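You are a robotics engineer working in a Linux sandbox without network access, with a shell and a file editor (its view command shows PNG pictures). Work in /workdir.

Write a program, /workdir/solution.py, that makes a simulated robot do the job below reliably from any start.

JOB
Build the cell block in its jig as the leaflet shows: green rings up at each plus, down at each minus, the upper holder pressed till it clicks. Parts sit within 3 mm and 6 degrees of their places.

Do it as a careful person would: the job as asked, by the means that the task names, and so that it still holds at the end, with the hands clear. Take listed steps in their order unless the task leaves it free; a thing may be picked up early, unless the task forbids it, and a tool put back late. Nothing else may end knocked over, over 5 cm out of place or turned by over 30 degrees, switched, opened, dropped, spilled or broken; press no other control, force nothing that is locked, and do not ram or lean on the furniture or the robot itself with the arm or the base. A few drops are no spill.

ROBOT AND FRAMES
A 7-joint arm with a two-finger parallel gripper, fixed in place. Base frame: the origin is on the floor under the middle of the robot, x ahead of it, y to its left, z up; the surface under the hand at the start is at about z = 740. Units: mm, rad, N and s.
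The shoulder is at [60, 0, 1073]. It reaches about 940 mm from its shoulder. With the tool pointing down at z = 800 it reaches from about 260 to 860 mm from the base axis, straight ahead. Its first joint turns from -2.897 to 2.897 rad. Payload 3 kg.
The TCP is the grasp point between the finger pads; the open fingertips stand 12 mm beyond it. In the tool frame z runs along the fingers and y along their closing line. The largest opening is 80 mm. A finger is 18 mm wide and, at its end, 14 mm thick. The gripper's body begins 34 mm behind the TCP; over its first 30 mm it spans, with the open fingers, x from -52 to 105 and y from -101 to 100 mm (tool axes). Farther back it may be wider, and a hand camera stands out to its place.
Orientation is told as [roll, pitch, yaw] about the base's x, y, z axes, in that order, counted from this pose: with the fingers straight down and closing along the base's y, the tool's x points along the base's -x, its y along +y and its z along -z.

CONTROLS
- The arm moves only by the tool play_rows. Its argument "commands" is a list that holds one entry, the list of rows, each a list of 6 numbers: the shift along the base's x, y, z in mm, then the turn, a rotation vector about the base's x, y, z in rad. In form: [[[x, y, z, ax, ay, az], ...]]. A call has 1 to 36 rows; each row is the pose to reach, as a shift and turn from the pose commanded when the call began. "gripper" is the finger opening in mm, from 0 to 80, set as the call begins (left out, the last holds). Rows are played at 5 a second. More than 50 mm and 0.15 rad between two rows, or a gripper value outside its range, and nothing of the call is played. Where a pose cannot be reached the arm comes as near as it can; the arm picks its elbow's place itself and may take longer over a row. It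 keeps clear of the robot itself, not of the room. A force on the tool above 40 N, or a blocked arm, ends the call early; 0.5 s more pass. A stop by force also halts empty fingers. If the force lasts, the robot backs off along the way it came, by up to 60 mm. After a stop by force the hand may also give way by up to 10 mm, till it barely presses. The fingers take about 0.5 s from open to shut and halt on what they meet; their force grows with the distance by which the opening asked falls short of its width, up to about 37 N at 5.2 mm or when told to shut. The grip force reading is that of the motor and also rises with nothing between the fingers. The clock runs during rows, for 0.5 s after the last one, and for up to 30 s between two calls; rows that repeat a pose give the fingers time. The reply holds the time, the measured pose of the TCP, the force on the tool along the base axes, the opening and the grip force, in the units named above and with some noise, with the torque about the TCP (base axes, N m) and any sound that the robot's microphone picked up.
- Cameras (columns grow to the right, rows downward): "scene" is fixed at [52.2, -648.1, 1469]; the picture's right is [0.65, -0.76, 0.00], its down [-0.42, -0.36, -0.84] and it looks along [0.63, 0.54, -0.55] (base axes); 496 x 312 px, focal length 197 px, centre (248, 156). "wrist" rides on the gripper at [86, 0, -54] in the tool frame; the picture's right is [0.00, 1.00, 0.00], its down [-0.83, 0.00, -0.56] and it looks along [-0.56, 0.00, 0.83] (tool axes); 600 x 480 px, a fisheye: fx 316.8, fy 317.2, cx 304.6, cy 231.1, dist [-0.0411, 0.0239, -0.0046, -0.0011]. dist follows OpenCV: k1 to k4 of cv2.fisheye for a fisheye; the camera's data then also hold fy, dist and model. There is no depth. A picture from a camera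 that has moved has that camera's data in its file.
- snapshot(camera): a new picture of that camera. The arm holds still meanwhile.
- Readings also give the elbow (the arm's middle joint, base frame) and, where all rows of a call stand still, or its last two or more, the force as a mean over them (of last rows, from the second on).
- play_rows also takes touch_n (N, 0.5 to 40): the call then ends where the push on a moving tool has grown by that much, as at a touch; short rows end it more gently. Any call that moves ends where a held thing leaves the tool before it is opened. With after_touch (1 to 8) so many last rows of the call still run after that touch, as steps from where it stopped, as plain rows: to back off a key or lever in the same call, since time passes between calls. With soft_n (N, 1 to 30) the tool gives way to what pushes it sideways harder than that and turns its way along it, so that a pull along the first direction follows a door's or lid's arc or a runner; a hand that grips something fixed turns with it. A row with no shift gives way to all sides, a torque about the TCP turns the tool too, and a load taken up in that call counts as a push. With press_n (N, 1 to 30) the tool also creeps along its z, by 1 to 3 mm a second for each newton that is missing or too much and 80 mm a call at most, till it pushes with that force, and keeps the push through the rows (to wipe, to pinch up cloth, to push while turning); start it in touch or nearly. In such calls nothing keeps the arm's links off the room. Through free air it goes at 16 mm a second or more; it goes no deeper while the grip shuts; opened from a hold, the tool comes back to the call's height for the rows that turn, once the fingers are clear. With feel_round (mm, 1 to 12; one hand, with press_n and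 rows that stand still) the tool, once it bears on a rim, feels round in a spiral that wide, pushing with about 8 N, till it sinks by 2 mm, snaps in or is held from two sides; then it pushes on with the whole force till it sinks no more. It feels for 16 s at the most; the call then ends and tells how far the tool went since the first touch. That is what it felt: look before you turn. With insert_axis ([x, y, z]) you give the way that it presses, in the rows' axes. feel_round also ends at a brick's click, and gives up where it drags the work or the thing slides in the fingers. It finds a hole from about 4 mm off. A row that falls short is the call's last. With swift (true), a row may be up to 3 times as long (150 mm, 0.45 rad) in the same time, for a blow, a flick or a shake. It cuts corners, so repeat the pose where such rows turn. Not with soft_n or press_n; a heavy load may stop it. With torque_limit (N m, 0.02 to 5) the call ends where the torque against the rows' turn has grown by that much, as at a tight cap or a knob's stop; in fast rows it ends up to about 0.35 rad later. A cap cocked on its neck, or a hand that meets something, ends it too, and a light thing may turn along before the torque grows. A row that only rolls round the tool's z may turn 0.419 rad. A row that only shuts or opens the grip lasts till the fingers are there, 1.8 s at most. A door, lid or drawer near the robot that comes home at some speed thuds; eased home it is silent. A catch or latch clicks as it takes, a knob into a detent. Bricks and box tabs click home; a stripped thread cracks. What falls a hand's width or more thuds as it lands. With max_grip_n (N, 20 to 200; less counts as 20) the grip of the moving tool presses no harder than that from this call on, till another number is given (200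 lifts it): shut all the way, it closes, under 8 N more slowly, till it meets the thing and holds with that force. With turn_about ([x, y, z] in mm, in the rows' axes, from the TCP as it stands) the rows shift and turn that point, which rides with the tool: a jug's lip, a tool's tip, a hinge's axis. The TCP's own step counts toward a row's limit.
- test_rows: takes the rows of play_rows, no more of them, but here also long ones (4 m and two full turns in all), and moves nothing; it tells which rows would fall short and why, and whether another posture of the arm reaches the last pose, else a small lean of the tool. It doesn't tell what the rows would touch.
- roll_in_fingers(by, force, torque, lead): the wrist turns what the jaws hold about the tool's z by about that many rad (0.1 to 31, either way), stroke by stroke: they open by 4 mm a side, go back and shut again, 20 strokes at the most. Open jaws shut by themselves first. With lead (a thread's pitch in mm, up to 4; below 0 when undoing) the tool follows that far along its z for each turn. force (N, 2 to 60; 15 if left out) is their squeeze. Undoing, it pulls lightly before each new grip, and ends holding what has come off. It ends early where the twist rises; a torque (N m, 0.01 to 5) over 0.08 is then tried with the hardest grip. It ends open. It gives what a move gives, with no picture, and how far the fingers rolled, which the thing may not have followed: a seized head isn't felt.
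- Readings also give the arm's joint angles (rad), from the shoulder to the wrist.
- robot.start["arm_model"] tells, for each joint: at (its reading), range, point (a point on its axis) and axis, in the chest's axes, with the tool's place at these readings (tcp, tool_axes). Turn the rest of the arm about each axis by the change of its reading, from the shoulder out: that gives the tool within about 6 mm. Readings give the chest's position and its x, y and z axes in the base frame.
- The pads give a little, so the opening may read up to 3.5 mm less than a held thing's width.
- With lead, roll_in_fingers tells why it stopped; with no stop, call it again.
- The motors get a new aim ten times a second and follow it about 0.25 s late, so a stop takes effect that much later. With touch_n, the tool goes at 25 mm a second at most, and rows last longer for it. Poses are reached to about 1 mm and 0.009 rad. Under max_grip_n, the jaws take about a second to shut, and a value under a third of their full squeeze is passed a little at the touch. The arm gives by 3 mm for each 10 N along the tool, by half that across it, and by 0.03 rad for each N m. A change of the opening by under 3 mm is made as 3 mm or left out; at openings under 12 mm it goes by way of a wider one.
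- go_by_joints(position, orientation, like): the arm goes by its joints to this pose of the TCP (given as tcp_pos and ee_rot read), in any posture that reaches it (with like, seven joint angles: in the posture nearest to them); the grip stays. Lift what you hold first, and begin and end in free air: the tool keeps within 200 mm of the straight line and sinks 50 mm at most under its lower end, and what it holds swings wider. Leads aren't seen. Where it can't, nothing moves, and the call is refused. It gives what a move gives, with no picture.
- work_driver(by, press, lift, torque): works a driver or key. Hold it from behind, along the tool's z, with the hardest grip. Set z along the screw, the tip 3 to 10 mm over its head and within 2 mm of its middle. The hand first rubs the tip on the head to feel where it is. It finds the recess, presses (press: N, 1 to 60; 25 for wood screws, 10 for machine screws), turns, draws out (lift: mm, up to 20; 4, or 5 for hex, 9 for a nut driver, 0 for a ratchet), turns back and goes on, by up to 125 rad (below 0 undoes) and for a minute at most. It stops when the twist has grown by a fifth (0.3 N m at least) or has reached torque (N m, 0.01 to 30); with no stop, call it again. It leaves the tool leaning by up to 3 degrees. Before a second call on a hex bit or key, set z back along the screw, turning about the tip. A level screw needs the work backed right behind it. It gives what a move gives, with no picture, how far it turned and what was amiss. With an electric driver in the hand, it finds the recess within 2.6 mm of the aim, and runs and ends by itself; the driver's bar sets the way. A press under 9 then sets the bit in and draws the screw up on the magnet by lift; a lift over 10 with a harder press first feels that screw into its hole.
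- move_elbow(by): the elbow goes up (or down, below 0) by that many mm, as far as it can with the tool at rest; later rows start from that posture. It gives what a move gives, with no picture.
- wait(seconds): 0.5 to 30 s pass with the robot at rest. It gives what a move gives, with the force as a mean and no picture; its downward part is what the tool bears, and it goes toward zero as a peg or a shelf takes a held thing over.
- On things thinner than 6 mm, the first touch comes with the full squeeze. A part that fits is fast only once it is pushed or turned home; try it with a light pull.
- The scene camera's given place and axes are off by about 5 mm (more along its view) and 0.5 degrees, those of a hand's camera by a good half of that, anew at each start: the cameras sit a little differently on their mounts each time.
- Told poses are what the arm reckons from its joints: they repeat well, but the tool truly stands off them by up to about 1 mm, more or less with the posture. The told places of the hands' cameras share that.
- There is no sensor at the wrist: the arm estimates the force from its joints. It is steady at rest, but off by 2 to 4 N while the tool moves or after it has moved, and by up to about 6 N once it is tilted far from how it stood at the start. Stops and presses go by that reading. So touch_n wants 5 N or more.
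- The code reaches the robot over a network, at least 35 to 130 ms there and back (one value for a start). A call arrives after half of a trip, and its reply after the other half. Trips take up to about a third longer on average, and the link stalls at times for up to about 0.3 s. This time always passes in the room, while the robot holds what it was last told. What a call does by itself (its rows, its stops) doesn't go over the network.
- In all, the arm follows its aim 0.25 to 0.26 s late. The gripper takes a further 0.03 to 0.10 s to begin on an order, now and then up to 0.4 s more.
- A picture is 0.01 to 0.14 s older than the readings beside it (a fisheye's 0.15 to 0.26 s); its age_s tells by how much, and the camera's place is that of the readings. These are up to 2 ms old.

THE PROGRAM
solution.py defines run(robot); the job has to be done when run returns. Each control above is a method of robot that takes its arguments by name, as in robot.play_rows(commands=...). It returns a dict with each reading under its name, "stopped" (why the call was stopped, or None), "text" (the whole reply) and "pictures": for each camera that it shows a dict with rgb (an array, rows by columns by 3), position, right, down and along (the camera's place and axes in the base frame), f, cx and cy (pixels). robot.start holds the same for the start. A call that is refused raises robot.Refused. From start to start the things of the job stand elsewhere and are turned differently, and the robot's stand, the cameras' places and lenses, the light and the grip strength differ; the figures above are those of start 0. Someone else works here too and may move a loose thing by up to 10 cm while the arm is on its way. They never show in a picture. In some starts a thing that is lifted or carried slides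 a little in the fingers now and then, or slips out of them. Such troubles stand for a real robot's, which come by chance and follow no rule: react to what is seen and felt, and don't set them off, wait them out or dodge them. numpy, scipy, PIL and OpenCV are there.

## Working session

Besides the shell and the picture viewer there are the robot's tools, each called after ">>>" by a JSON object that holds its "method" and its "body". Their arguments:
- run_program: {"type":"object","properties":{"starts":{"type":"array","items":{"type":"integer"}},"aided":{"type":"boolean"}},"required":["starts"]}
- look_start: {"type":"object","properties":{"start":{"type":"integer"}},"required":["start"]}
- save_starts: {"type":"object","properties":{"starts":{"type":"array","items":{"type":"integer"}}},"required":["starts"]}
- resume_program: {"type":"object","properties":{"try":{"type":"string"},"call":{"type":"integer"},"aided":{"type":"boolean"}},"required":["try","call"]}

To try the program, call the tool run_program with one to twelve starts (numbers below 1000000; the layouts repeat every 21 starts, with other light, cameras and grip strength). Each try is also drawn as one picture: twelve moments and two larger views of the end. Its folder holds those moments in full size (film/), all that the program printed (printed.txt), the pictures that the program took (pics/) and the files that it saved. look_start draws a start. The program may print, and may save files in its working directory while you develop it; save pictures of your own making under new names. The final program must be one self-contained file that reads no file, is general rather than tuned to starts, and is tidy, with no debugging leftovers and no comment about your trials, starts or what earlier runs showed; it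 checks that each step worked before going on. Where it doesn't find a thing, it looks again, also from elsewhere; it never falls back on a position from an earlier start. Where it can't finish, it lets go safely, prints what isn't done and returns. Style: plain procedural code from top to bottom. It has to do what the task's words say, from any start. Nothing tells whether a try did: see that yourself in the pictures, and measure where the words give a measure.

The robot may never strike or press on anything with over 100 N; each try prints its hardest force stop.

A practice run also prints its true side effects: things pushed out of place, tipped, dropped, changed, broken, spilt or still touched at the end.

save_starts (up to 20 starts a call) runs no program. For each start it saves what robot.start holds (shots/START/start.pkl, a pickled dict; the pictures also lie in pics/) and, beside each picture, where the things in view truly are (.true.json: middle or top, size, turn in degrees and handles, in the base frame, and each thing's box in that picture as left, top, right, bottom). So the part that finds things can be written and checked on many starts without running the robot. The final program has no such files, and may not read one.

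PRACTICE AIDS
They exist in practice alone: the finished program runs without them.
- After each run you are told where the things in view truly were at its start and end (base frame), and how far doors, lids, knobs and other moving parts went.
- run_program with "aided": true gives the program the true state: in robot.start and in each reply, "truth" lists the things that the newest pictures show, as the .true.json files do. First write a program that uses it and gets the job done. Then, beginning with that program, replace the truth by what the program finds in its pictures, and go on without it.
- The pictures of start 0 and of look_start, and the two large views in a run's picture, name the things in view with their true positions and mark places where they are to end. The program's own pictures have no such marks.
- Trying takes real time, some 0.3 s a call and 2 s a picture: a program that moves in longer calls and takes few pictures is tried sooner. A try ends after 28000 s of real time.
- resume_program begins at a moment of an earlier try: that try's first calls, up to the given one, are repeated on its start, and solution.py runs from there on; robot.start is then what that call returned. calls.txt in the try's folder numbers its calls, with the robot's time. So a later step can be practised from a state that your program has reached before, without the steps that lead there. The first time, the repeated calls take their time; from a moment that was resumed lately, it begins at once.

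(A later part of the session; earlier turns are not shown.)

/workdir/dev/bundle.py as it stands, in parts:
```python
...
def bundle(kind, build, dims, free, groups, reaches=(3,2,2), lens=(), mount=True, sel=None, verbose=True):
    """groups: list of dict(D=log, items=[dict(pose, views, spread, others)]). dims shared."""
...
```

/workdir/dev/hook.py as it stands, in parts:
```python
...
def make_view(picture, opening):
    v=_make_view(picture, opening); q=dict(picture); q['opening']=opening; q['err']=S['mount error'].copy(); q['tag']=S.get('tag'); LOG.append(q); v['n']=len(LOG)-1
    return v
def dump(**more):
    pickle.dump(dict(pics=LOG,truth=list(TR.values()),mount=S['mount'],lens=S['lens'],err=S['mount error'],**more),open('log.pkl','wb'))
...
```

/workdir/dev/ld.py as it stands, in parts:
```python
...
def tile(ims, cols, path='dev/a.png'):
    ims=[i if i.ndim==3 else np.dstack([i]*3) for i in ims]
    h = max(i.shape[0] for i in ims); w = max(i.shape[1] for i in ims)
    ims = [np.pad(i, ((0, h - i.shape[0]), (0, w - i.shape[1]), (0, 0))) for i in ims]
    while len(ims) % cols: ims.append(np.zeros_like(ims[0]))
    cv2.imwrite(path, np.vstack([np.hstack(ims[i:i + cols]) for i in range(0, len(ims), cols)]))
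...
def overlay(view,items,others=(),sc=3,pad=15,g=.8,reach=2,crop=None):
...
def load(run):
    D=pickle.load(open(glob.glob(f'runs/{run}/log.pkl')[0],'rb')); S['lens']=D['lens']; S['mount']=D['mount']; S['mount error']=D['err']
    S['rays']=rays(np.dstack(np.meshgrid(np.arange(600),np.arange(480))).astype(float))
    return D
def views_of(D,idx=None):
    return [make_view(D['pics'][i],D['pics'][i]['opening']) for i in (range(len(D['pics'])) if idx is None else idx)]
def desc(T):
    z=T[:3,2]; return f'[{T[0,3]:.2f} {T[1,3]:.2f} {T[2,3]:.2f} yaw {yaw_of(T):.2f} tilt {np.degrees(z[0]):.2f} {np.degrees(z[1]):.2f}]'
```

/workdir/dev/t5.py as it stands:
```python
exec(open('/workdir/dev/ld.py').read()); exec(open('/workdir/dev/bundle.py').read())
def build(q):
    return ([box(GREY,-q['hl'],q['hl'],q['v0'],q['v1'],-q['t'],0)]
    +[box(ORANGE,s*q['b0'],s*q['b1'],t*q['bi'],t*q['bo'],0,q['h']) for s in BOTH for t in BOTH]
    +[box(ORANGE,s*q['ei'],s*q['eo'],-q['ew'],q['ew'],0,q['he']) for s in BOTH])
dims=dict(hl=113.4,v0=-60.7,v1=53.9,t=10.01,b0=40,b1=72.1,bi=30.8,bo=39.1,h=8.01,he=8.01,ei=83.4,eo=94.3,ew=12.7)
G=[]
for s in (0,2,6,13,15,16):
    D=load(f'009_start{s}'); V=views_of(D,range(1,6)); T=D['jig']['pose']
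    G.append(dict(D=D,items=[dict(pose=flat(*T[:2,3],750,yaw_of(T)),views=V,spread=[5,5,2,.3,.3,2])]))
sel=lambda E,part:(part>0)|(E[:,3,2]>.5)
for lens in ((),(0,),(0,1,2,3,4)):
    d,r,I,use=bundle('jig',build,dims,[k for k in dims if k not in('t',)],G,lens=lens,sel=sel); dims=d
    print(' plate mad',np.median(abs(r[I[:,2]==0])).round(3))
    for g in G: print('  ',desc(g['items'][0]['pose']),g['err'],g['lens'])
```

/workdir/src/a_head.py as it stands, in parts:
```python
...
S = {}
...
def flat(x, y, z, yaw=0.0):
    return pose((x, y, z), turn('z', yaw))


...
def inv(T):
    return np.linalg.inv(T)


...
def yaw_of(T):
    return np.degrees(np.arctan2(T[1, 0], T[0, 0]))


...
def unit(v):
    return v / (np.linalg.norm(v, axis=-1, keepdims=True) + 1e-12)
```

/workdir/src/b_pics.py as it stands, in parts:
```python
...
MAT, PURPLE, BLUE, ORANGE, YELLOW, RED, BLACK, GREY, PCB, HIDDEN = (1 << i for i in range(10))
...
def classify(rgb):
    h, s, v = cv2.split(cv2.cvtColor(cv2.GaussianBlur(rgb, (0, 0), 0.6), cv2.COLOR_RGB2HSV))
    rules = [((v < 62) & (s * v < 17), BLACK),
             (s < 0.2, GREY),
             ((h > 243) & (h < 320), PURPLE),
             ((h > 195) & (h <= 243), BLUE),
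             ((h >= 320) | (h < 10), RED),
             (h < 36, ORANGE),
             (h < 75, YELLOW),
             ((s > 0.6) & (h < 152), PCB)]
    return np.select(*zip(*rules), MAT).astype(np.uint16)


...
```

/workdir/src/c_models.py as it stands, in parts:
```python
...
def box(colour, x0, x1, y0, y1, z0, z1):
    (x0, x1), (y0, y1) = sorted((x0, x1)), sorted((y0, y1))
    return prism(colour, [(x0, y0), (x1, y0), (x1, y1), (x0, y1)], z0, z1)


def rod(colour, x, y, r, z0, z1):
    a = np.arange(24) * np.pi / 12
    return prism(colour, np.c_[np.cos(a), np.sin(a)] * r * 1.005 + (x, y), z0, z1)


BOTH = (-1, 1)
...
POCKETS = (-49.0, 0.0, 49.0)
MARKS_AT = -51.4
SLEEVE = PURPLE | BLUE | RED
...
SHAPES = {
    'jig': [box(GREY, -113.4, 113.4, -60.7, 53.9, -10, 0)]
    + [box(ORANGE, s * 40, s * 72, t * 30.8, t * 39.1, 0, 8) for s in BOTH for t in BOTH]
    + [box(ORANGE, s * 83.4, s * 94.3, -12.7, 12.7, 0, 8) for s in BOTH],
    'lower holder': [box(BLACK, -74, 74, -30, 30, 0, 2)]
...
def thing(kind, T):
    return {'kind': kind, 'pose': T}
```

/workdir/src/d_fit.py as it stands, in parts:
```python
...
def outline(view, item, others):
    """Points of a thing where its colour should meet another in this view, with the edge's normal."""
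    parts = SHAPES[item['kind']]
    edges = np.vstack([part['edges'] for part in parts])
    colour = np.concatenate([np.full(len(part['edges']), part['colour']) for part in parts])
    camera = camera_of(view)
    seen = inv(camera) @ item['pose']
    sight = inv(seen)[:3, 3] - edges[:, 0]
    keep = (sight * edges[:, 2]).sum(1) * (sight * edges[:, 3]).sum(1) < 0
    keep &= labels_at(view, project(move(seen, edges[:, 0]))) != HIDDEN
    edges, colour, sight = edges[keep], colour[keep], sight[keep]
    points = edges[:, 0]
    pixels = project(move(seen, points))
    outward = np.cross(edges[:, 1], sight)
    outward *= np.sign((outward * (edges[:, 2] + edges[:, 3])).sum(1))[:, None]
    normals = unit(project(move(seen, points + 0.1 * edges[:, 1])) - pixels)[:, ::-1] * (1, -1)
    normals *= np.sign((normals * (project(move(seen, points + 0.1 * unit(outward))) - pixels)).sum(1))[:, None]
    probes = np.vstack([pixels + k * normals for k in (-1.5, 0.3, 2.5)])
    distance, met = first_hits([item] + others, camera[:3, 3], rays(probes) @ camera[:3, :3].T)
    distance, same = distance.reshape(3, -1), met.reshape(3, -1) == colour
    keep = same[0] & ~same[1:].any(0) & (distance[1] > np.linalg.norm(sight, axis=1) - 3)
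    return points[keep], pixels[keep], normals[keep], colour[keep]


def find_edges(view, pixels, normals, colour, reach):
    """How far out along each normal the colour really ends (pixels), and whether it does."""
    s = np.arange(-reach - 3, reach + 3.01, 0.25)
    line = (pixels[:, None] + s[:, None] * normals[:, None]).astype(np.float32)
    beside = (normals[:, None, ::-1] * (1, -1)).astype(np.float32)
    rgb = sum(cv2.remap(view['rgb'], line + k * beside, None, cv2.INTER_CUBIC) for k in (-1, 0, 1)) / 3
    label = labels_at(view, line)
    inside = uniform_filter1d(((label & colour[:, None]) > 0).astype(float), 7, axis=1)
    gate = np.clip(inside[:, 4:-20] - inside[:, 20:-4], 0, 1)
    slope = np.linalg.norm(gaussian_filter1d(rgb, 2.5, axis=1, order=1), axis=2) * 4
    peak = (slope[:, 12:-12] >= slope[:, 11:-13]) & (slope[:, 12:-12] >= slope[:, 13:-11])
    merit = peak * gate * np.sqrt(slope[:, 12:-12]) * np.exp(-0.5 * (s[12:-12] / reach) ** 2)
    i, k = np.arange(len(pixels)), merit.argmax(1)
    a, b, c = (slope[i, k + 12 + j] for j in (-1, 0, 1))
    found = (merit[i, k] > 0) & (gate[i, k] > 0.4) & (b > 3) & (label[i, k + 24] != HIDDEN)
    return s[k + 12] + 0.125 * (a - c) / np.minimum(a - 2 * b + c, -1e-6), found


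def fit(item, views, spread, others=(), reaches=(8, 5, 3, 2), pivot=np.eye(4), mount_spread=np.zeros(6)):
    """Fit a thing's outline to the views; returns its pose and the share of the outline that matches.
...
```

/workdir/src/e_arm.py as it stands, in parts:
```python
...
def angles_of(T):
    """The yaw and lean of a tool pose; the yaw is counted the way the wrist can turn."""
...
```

View /workdir/dev/a.png

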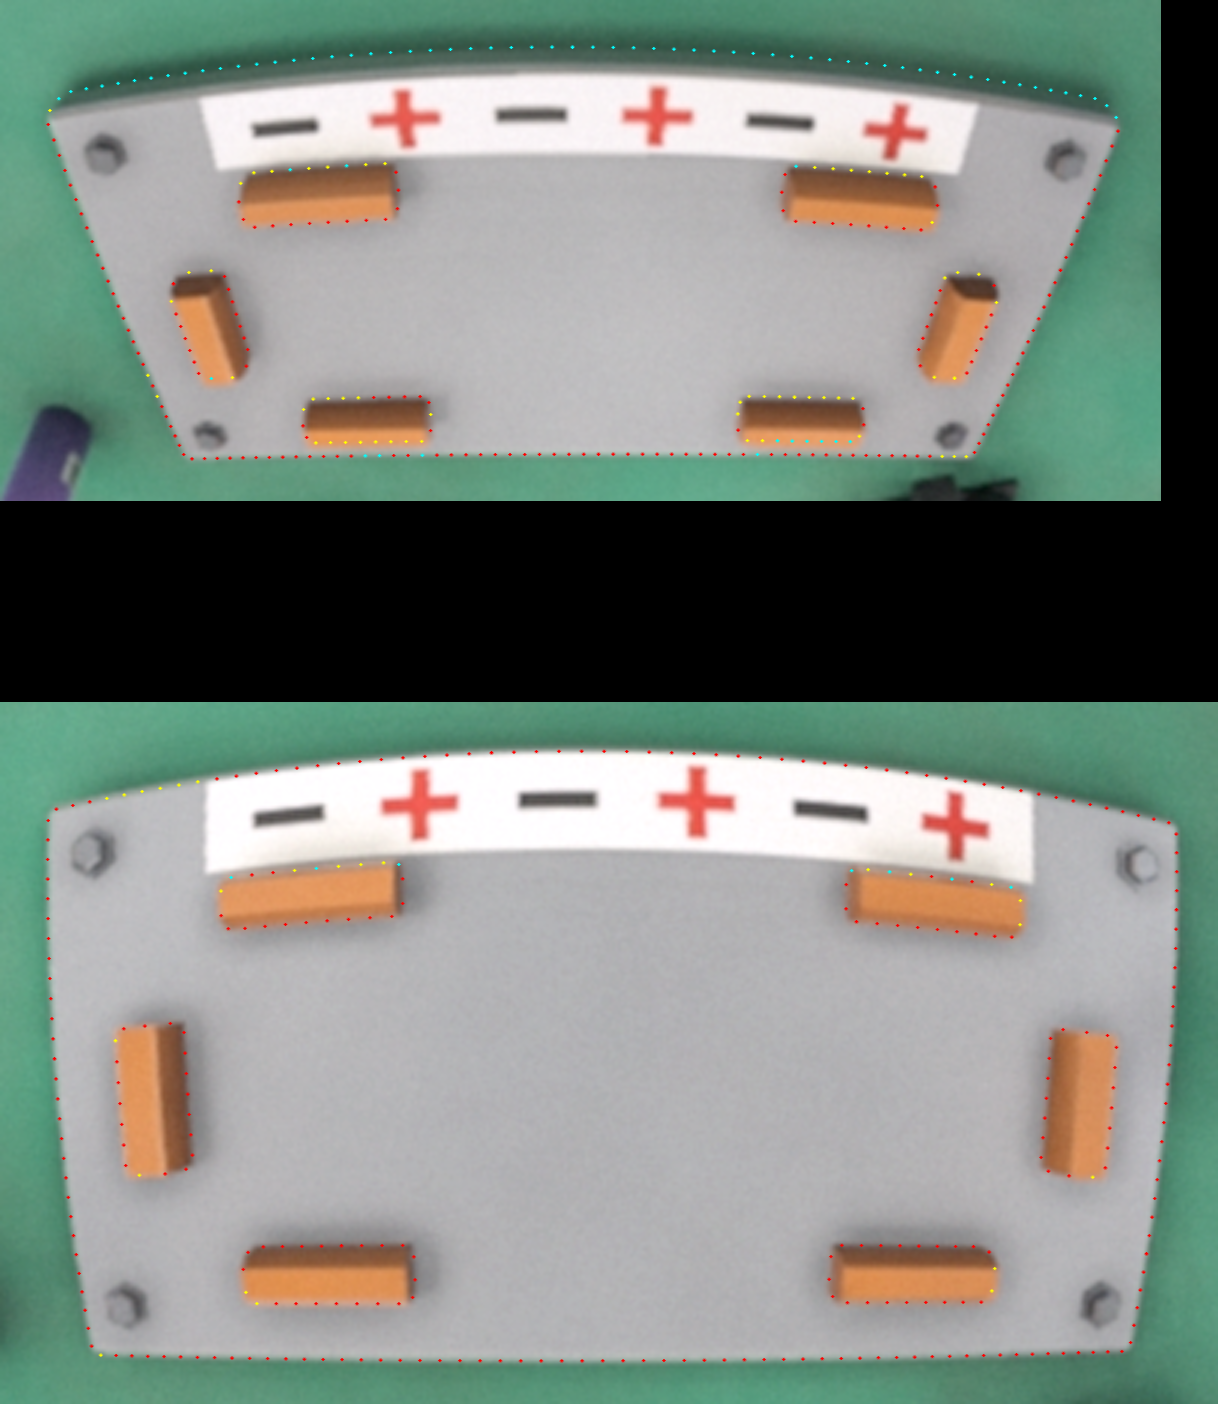

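```bash
cd /workdir; python - <<'E'
import re
p='src/c_models.py'; s=open(p).read()
s=s.replace("[box(GREY, -113.4, 113.4, -60.7, 53.9, -10, 0)]","[box(GREY, -114.9, 114.9, -61.3, 54.7, -8, 0)]").replace("s * 40, s * 72, t * 30.8, t * 39.1, 0, 8)","s * 40.3, s * 72.5, t * 31, t * 40.3, 0, 7.3)").replace("s * 83.4, s * 94.3, -12.7, 12.7, 0, 8)","s * 84.2, s * 95.5, -14.1, 14.1, 0, 7.7)").replace("MARKS_AT = -51.4","MARKS_AT = -52.0")
open(p,'w').write(s)
p='src/d_fit.py'; s=open(p).read()
s=s.replace("""    edges, colour, sight = edges[keep]""","""    if item['kind'] == 'jig':
        keep &= edges[:, 0, 2] > -1
    edges, colour, sight = edges[keep]""")
open(p,'w').write(s)
E
cat > dev/t7.py <<'E'
exec(open('/workdir/dev/ld.py').read())
C={}
for s in (0,2,6,13,15,16):
    D=load(f'009_start{s}'); V=views_of(D); T=D['jig']['pose']; S['mount error']=np.zeros(6)
    jig=thing('jig',flat(*T[:2,3],748,yaw_of(T)))
    jig['pose'],sh=fit(jig,V[1:6],[8,8,.01,.2,.2,3],reaches=(8,5,3,2,2),mount_spread=[3,3,3,.7,.7,.7]); C[s]=(S['mount error'].copy(),jig['pose'])
    print(s,desc(jig['pose']),S['mount error'],round(sh,2))
    for t in D['truth']:
        c=t['centre']
        if 'nickel' in t['name']: it=thing('plate',flat(c[0],c[1],740,t['yaw']))
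        elif 'lower' in t['name']: it=thing('lower holder',flat(c[0],c[1],740,t['yaw']))
        elif 'upper' in t['name']: it=thing('upper holder',flat(c[0],c[1],740,t['yaw']))
        else: continue
        T,sh=fit(it,V[6:],[3,3,3,0,0,2],reaches=(4,3,2)); print('    ',it['kind'],c,t['size'],T[:3,3]-it['pose'][:3,3],round(yaw_of(inv(it['pose'])@T),1),round(sh,2))
pickle.dump(C,open('dev/cal.pkl','wb'))
E
python dev/t7.py
```

```text
0 [595.67 150.58 748.00 yaw -89.89 tilt -0.02 0.01] [ 1.54 -0.35 -2.36  0.27  0.36 -0.  ] 0.95
     lower holder [749.0, 282.0, 776.0] [166.0, 60.0, 73.0] [ 0.61  1.05 -0.55] -0.5 0.84
     plate [602.0, -401.0, 750.0] [45.0, 54.0, 20.0] [ 1.27 -0.08 -0.84] 0.3 0.98
     plate [547.0, -166.0, 750.0] [45.0, 54.0, 20.0] [ 0.64  0.62 -0.06] -0.0 0.96
     plate [664.0, -277.0, 750.0] [45.0, 54.0, 20.0] [ 0.12  0.16 -0.38] -0.1 0.92
     upper holder [746.0, 118.0, 748.0] [173.0, 60.0, 15.0] [ 0.42  0.62 -1.04] 0.2 0.89
2 [595.01 201.80 748.00 yaw -89.79 tilt -0.09 -0.03] [-0.32  1.62 -1.09 -0.13  0.31 -0.28] 0.96
     lower holder [742.0, 299.0, 776.0] [166.0, 60.0, 73.0] [ 0.01  3.19 -1.78] -0.1 0.86
     plate [506.0, -279.0, 750.0] [45.0, 54.0, 20.0] [ 1.6   0.4  -2.52] 0.8 0.98
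     plate [504.0, -140.0, 750.0] [45.0, 54.0, 20.0] [ 1.39  1.37 -1.26] 0.5 0.95
     plate [749.0, -324.0, 750.0] [45.0, 54.0, 20.0] [ 1.43  2.29 -1.19] 0.3 0.97
     upper holder [776.0, 111.0, 748.0] [173.0, 60.0, 15.0] [-0.12  3.24 -0.64] 0.1 0.86
6 [645.96 99.72 748.00 yaw -90.12 tilt -0.20 0.04] [ 3.36 -0.98 -3.6   0.25 -0.09  0.04] 0.96
     lower holder [833.0, 221.0, 776.0] [166.0, 60.0, 73.0] [ 0.41 -0.58 -0.4 ] -0.7 0.89
     plate [822.0, -383.0, 750.0] [45.0, 54.0, 20.0] [ 0.66 -0.52 -0.26] 0.2 0.94
     plate [673.0, -428.0, 750.0] [45.0, 54.0, 20.0] [ 0.31 -0.11 -0.24] -0.5 0.95
     plate [903.0, -196.0, 750.0] [45.0, 54.0, 20.0] [-0.07  0.18  0.22] -0.1 0.88
     upper holder [808.0, 50.0, 748.0] [173.0, 60.0, 15.0] [ 0.43 -0.59  0.31] -0.4 0.88
13 [594.87 100.42 748.00 yaw -89.82 tilt -0.05 0.07] [ 1.12 -0.07  3.4  -0.04  0.58 -0.26] 0.96
     lower holder [753.0, 192.0, 776.0] [166.0, 60.0, 73.0] [-0.68  1.88 -0.51] 0.5 0.85
     plate [813.0, 22.0, 750.0] [45.0, 54.0, 20.0] [-0.33  2.03  0.32] 0.7 0.95
     plate [575.0, -274.0, 750.0] [45.0, 54.0, 20.0] [0.3  1.63 0.3 ] 0.5 0.94
15 [561.57 -279.84 748.00 yaw -134.85 tilt 0.04 0.10] [-0.42 -0.36  0.06 -0.03  0.45  0.17] 0.96
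     lower holder [728.0, -335.0, 776.0] [166.0, 60.0, 73.0] [-0.85 -0.64 -1.25] 0.8 0.82
     plate [372.0, -399.0, 750.0] [45.0, 54.0, 20.0] [-1.2  -0.02  0.34] 0.3 0.97
     plate [231.0, -579.0, 750.0] [45.0, 54.0, 20.0] [-1.2  -0.54  0.18] 0.1 0.95
     plate [222.0, -695.0, 750.0] [45.0, 54.0, 20.0] [-0.78 -0.5   0.35] -0.2 0.98
     upper holder [551.0, -430.0, 748.0] [173.0, 60.0, 15.0] [-0.95 -0.92 -0.33] -0.2 0.85
16 [595.06 100.17 748.00 yaw -90.02 tilt 0.04 0.02] [ 0.49 -2.06  1.29 -0.14  0.11 -0.18] 0.96
     lower holder [729.0, 205.0, 776.0] [166.0, 60.0, 73.0] [-0.06 -0.2  -0.78] -0.2 0.88
     plate [651.0, -400.0, 750.0] [45.0, 54.0, 20.0] [-0.8   1.19  0.06] 0.5 0.98
     plate [912.0, -197.0, 750.0] [45.0, 54.0, 20.0] [-0.68  0.47  0.26] -0.0 0.88
```

```bash
cd /workdir; cat > dev/t8.py <<'E'
exec(open('/workdir/dev/ld.py').read()); exec(open('/workdir/dev/bundle.py').read())
D=load('009_start0'); V=views_of(D); L=pickle.load(open('dev/v5.pkl','rb')); W={}
for t,p in L: W.setdefault(t,[]).append(make_view(p,80))
print({k:len(v) for k,v in W.items()})
jig=thing('jig',flat(595.6,150.5,748,-89.9)); S['mount error']=np.zeros(6)
jig['pose'],sh=fit(jig,V[1:6]+W['jig'],[8,8,.01,.2,.2,3],reaches=(8,5,3,2,2),mount_spread=[3,3,3,.7,.7,.7]); D['err']=S['mount error']; print(D['err'])
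pickle.dump(D['err'],open('dev/err0.pkl','wb'))
def low(q):
    return ([box(BLACK,-q['fl'],q['fl'],-q['fw'],q['fw'],0,q['ft'])]
    +[rod(BLACK,(i-2.5)*q['p'],s*q['row'],q['r'],q['ft'],q['h']) for i in range(6) for s in BOTH]
    +[box(BLACK,s*q['p0'],s*q['p1'],-q['pw'],q['pw'],0,q['ph']) for s in BOTH]
    +[box(BLACK,s*q['r0'],s*q['p0'],-q['rw'],q['rw'],0,q['rh']) for s in BOTH])
d=dict(fl=74.5,fw=30.1,ft=2,p=24.5,row=17.5,r=12.2,h=15,p0=77.5,p1=83,pw=6.6,ph=73,r0=73,rw=4.1,rh=58)
k=[k for k in W if 'low' in k][0]
G=[dict(D=D,items=[dict(pose=flat(749.6,283,740,15.6),views=W[k],spread=[5,5,.3,.1,.1,2])])]
d,r,I,use=bundle('lower holder',low,d,list(d),G,mount=False,reaches=(4,3,2,2)); T=G[0]['items'][0]['pose']; print(desc(T))
use(G[0]); ims=[overlay(W[k][i],[thing('lower holder',T)],sc=2.5,g=.5) for i in (1,6,8)]
def up(q):
    return ([box(BLUE,-q['l'],q['l'],-q['w'],q['w'],q['z0'],q['z1']),box(BLUE,-q['tl'],q['tl'],-q['tw'],q['tw'],q['t0'],q['t1'])]
    +[rod(BLUE,(i-2.5)*q['p'],s*q['row'],q['r'],0,q['z0']) for i in range(6) for s in BOTH])
d=dict(l=74.1,w=29.6,z0=9.5,z1=14.5,tl=86.5,tw=7,t0=9.5,t1=11.3,p=24.5,row=17.5,r=12.2)
k=[k for k in W if 'up' in k][0]; y=[t for t in D['truth'] if 'upper' in t['name']][0]['yaw']
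G=[dict(D=D,items=[dict(pose=flat(746.4,118.6,740,y),views=W[k],spread=[5,5,.3,.1,.1,2])])]
d,r,I,use=bundle('upper holder',up,d,list(d),G,mount=False,reaches=(4,3,2,2)); T=G[0]['items'][0]['pose']; print(desc(T))
use(G[0]); ims+=[overlay(W[k][i],[thing('upper holder',T)],sc=2.5,g=.7) for i in (1,4,6)]
tile([ims[i] for i in (0,3,1,4,2,5)],2)
E
python dev/t8.py
```

```text
{'jig': 9, 'low': 10, 'up': 7, 'board': 5, 'ni': 5, 'leaf': 4}
[ 1.8  -1.11 -2.27  0.15  0.32 -0.04]
n 1749 mad 0.195 {'fl': 74.0, 'fw': 30.09, 'ft': 1.75, 'p': 24.66, 'row': 17.73, 'r': 11.65, 'h': 15.59, 'p0': 78.57, 'p1': 82.24, 'pw': 6.97, 'ph': 72.05, 'r0': 73.94, 'rw': 6.77, 'rh': 60.55}
[750.14 282.79 739.16 yaw 15.70 tilt 0.05 0.02]
n 772 mad 0.365 {'l': 74.07, 'w': 29.9, 'z0': 8.89, 'z1': 13.02, 'tl': 86.65, 'tw': 7.28, 't0': 9.72, 't1': 10.75, 'p': 24.59, 'row': 17.68, 'r': 12.45}
[746.55 118.24 739.93 yaw 68.27 tilt 0.06 0.04]
```

View /workdir/dev/a.png

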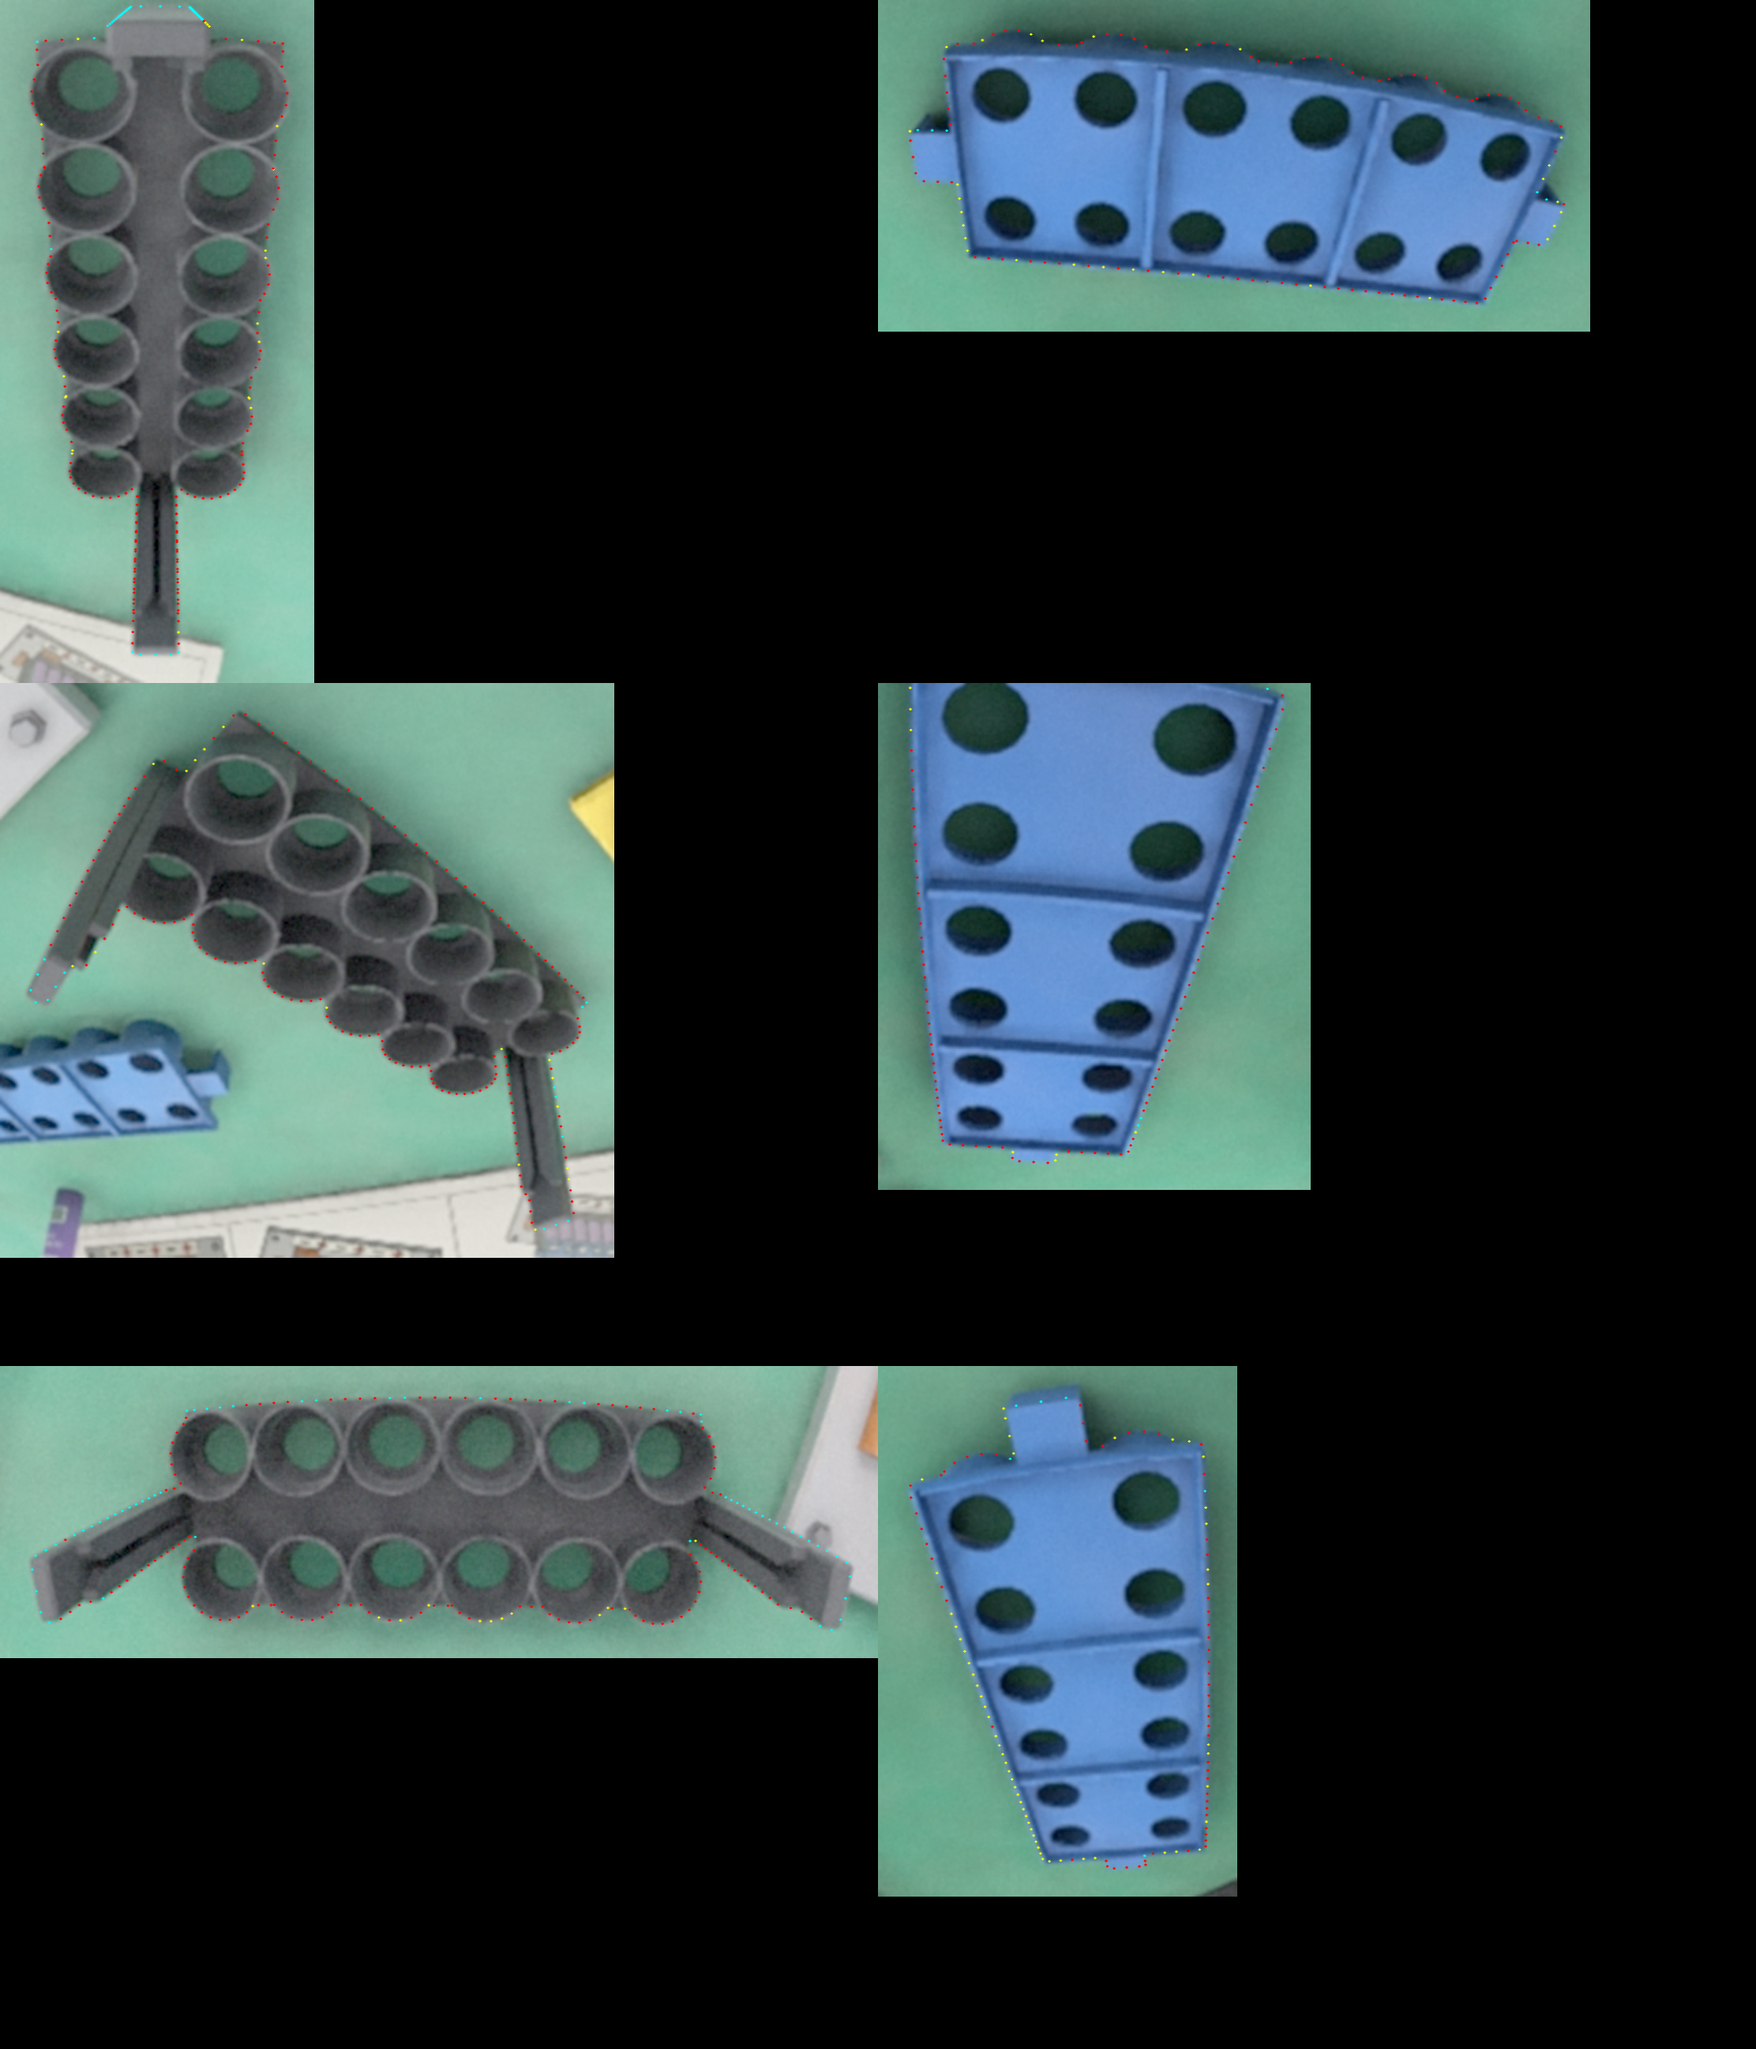

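```bash
cd /workdir; python - <<'E'
p='src/d_fit.py'; s=open(p).read()
old=s[s.index("    inside = uniform_filter1d("):s.index("    peak = (slope")]
new='''    inside = ((label & colour[:, None]) > 0).astype(float)
    own = unit((rgb * inside[..., None]).sum(1))[:, None] * np.where(colour == BLACK, 0, 0.85)[:, None, None]
    change = gaussian_filter1d(rgb, 2.5, axis=1, order=1) * 4
    slope = np.linalg.norm(change - unit(own) * (change * own).sum(2, keepdims=True), axis=2)
    inside = uniform_filter1d(inside, 7, axis=1)
    gate = np.clip(inside[:, 4:-20] - inside[:, 20:-4], 0, 1)
'''
s=s.replace(old,new).replace('''    """How far out along each normal the colour really ends (pixels), and whether it does."""''','''    """How far out along each normal the colour really ends (pixels), and whether it does.

    Mere shading of the thing's own colour counts little.
    """''')
open(p,'w').write(s)
p='src/b_pics.py'; s=open(p).read()
s=s.replace("((v < 62) & (s * v < 17), BLACK)","((v < 85) & (s * v < 18), BLACK)")
open(p,'w').write(s)
p='dev/t8.py'; s=open(p).read()
s=s.replace("for i in range(6) for s in BOTH])\nd=dict(l=","for i in range(6) for s in BOTH]+[box(BLUE,s*q['k0'],s*q['tl'],-q['tw'],q['tw'],q['kz'],q['t0']) for s in BOTH])\nd=dict(k0=84,kz=2,l=")
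s=s.replace("tile([ims[i] for i in (0,3,1,4,2,5)],2)","tile([ims[i] for i in (2,3)],2)")
open(p,'w').write(s)
E
python dev/t8.py; python dev/t5.py 2>&1 | head -8
```

```text
{'jig': 9, 'low': 10, 'up': 7, 'board': 5, 'ni': 5, 'leaf': 4}
[ 1.83 -1.07 -2.02  0.17  0.32 -0.04]
n 1910 mad 0.212 {'fl': 73.9, 'fw': 30.05, 'ft': 1.74, 'p': 24.62, 'row': 17.69, 'r': 11.65, 'h': 15.54, 'p0': 78.14, 'p1': 82.23, 'pw': 6.87, 'ph': 72.19, 'r0': 73.88, 'rw': 6.85, 'rh': 60.45}
[750.13 282.79 739.21 yaw 15.69 tilt 0.06 0.03]
n 764 mad 0.407 {'k0': 86.09, 'kz': -2.13, 'l': 73.67, 'w': 29.77, 'z0': 8.61, 'z1': 13.34, 'tl': 86.23, 'tw': 7.16, 't0': 9.59, 't1': 11.28, 'p': 24.47, 'row': 17.06, 'r': 12.78}
[746.39 118.45 739.95 yaw 68.23 tilt 0.02 0.02]
n 7937 mad 0.164 {'hl': 115.0, 'v0': -61.54, 'v1': 54.92, 'b0': 40.43, 'b1': 72.49, 'bi': 31.12, 'bo': 40.41, 'h': 7.32, 'he': 8.03, 'ei': 84.29, 'eo': 95.33, 'ew': 14.04}
 plate mad 0.126
   [595.68 150.63 748.72 yaw -89.90 tilt -0.09 0.00] [ 1.7  -0.09 -3.03  0.24  0.34 -0.02] [ 0.  0. -0. -0. -0. -0.]
   [595.00 201.80 748.91 yaw -89.79 tilt -0.08 -0.08] [-0.29  2.32 -1.96 -0.11  0.31 -0.28] [-0. -0. -0.  0.  0.  0.]
   [645.95 99.74 748.43 yaw -90.12 tilt -0.27 0.03] [ 3.48 -0.51 -4.05  0.28 -0.11  0.02] [ 0.  0. -0.  0.  0.  0.]
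   [594.84 100.46 750.33 yaw -89.82 tilt -0.21 0.05] [ 1.27  1.4   1.31 -0.03  0.56 -0.27] [-0. -0.  0.  0.  0.  0.]
   [561.60 -279.84 749.59 yaw -134.88 tilt 0.02 0.10] [-0.49  0.5  -1.22 -0.03  0.46  0.19] [ 0.  0. -0. -0.  0. -0.]
   [595.06 100.24 750.11 yaw -90.03 tilt 0.02 0.03] [ 0.58 -0.94 -0.51 -0.16  0.09 -0.18] [-0.  0. -0.  0.  0.  0.]
```

```bash
cd /workdir; cat > dev/t9.py <<'E'
exec(open('/workdir/dev/ld.py').read()); exec(open('/workdir/dev/bundle.py').read())
D=load('009_start0'); L=pickle.load(open('dev/v5.pkl','rb')); W=[make_view(p,80) for t,p in L if t=='up']; D['err']=pickle.load(open('dev/err0.pkl','rb'))
def up(q):
    return ([box(BLUE,-q['l'],q['l'],-q['w'],q['w'],q['z0'],q['z1']),box(BLUE,-q['tl'],q['tl'],-q['tw'],q['tw'],q['t0'],q['t1'])]
    +[rod(BLUE,(i-2.5)*q['p'],s*q['row'],q['r'],0,q['z0']) for i in range(6) for s in BOTH]+[box(BLUE,s*q['k0'],s*q['tl'],-q['tw'],q['tw'],q['kz'],q['t0']) for s in BOTH])
d=dict(k0=84,kz=2,l=74.1,w=29.6,z0=9.5,z1=14.5,tl=86.5,tw=7,t0=9.5,t1=11.3,p=24.6,row=17.6,r=12.2)
G=[dict(D=D,items=[dict(pose=flat(746.4,118.6,740,68.2),views=[v],spread=[1,1,.5,.1,.1,.3]) for v in W])]
d,r,I,use=bundle('upper holder',up,d,[k for k in d if k not in('k0','kz','row','p')],G,mount=False,reaches=(3,2,2))
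for it,v in zip(G[0]['items'],W): print(desc(it['pose']),v['tool'][:3,3],angles_of(v['tool']))
use(G[0]); it=G[0]['items']
tile([overlay(W[1],[thing('upper holder',it[1]['pose'])],sc=5,g=.7),overlay(W[3],[thing('upper holder',it[3]['pose'])],sc=4,g=.7)],1)
E
python dev/t9.py
```

```text
n 786 mad 0.237 {'l': 73.36, 'w': 29.51, 'z0': 9.37, 'z1': 14.39, 'tl': 86.06, 'tw': 7.05, 't0': 10.48, 't1': 11.95, 'r': 12.01}
[745.75 118.32 739.64 yaw 68.34 tilt 0.01 0.02] [795.52  98.77 838.36] [-8.08  5.12 18.  ]
[746.39 118.56 739.41 yaw 68.28 tilt 0.02 -0.00] [759.29 101.33 841.36] [-15.08  -2.77  -9.91]
[746.52 117.68 739.65 yaw 68.20 tilt -0.05 0.06] [721.29 111.96 838.24] [-15.22  -9.48 -33.9 ]
[746.91 119.45 740.90 yaw 68.23 tilt -0.00 -0.01] [734.83  64.55 836.03] [-105.15    9.37   -2.48]
[746.57 119.12 739.60 yaw 68.10 tilt -0.00 -0.03] [747.68 115.08 841.26] [-105.32  -24.11    6.71]
[746.16 118.78 739.20 yaw 68.19 tilt 0.00 -0.04] [736.58 120.7  840.04] [-60.42 -26.08 -14.89]
[746.20 118.16 739.43 yaw 68.24 tilt 0.00 -0.02] [741.89  96.71 849.66] [ 59.86  17.32 -10.15]
```

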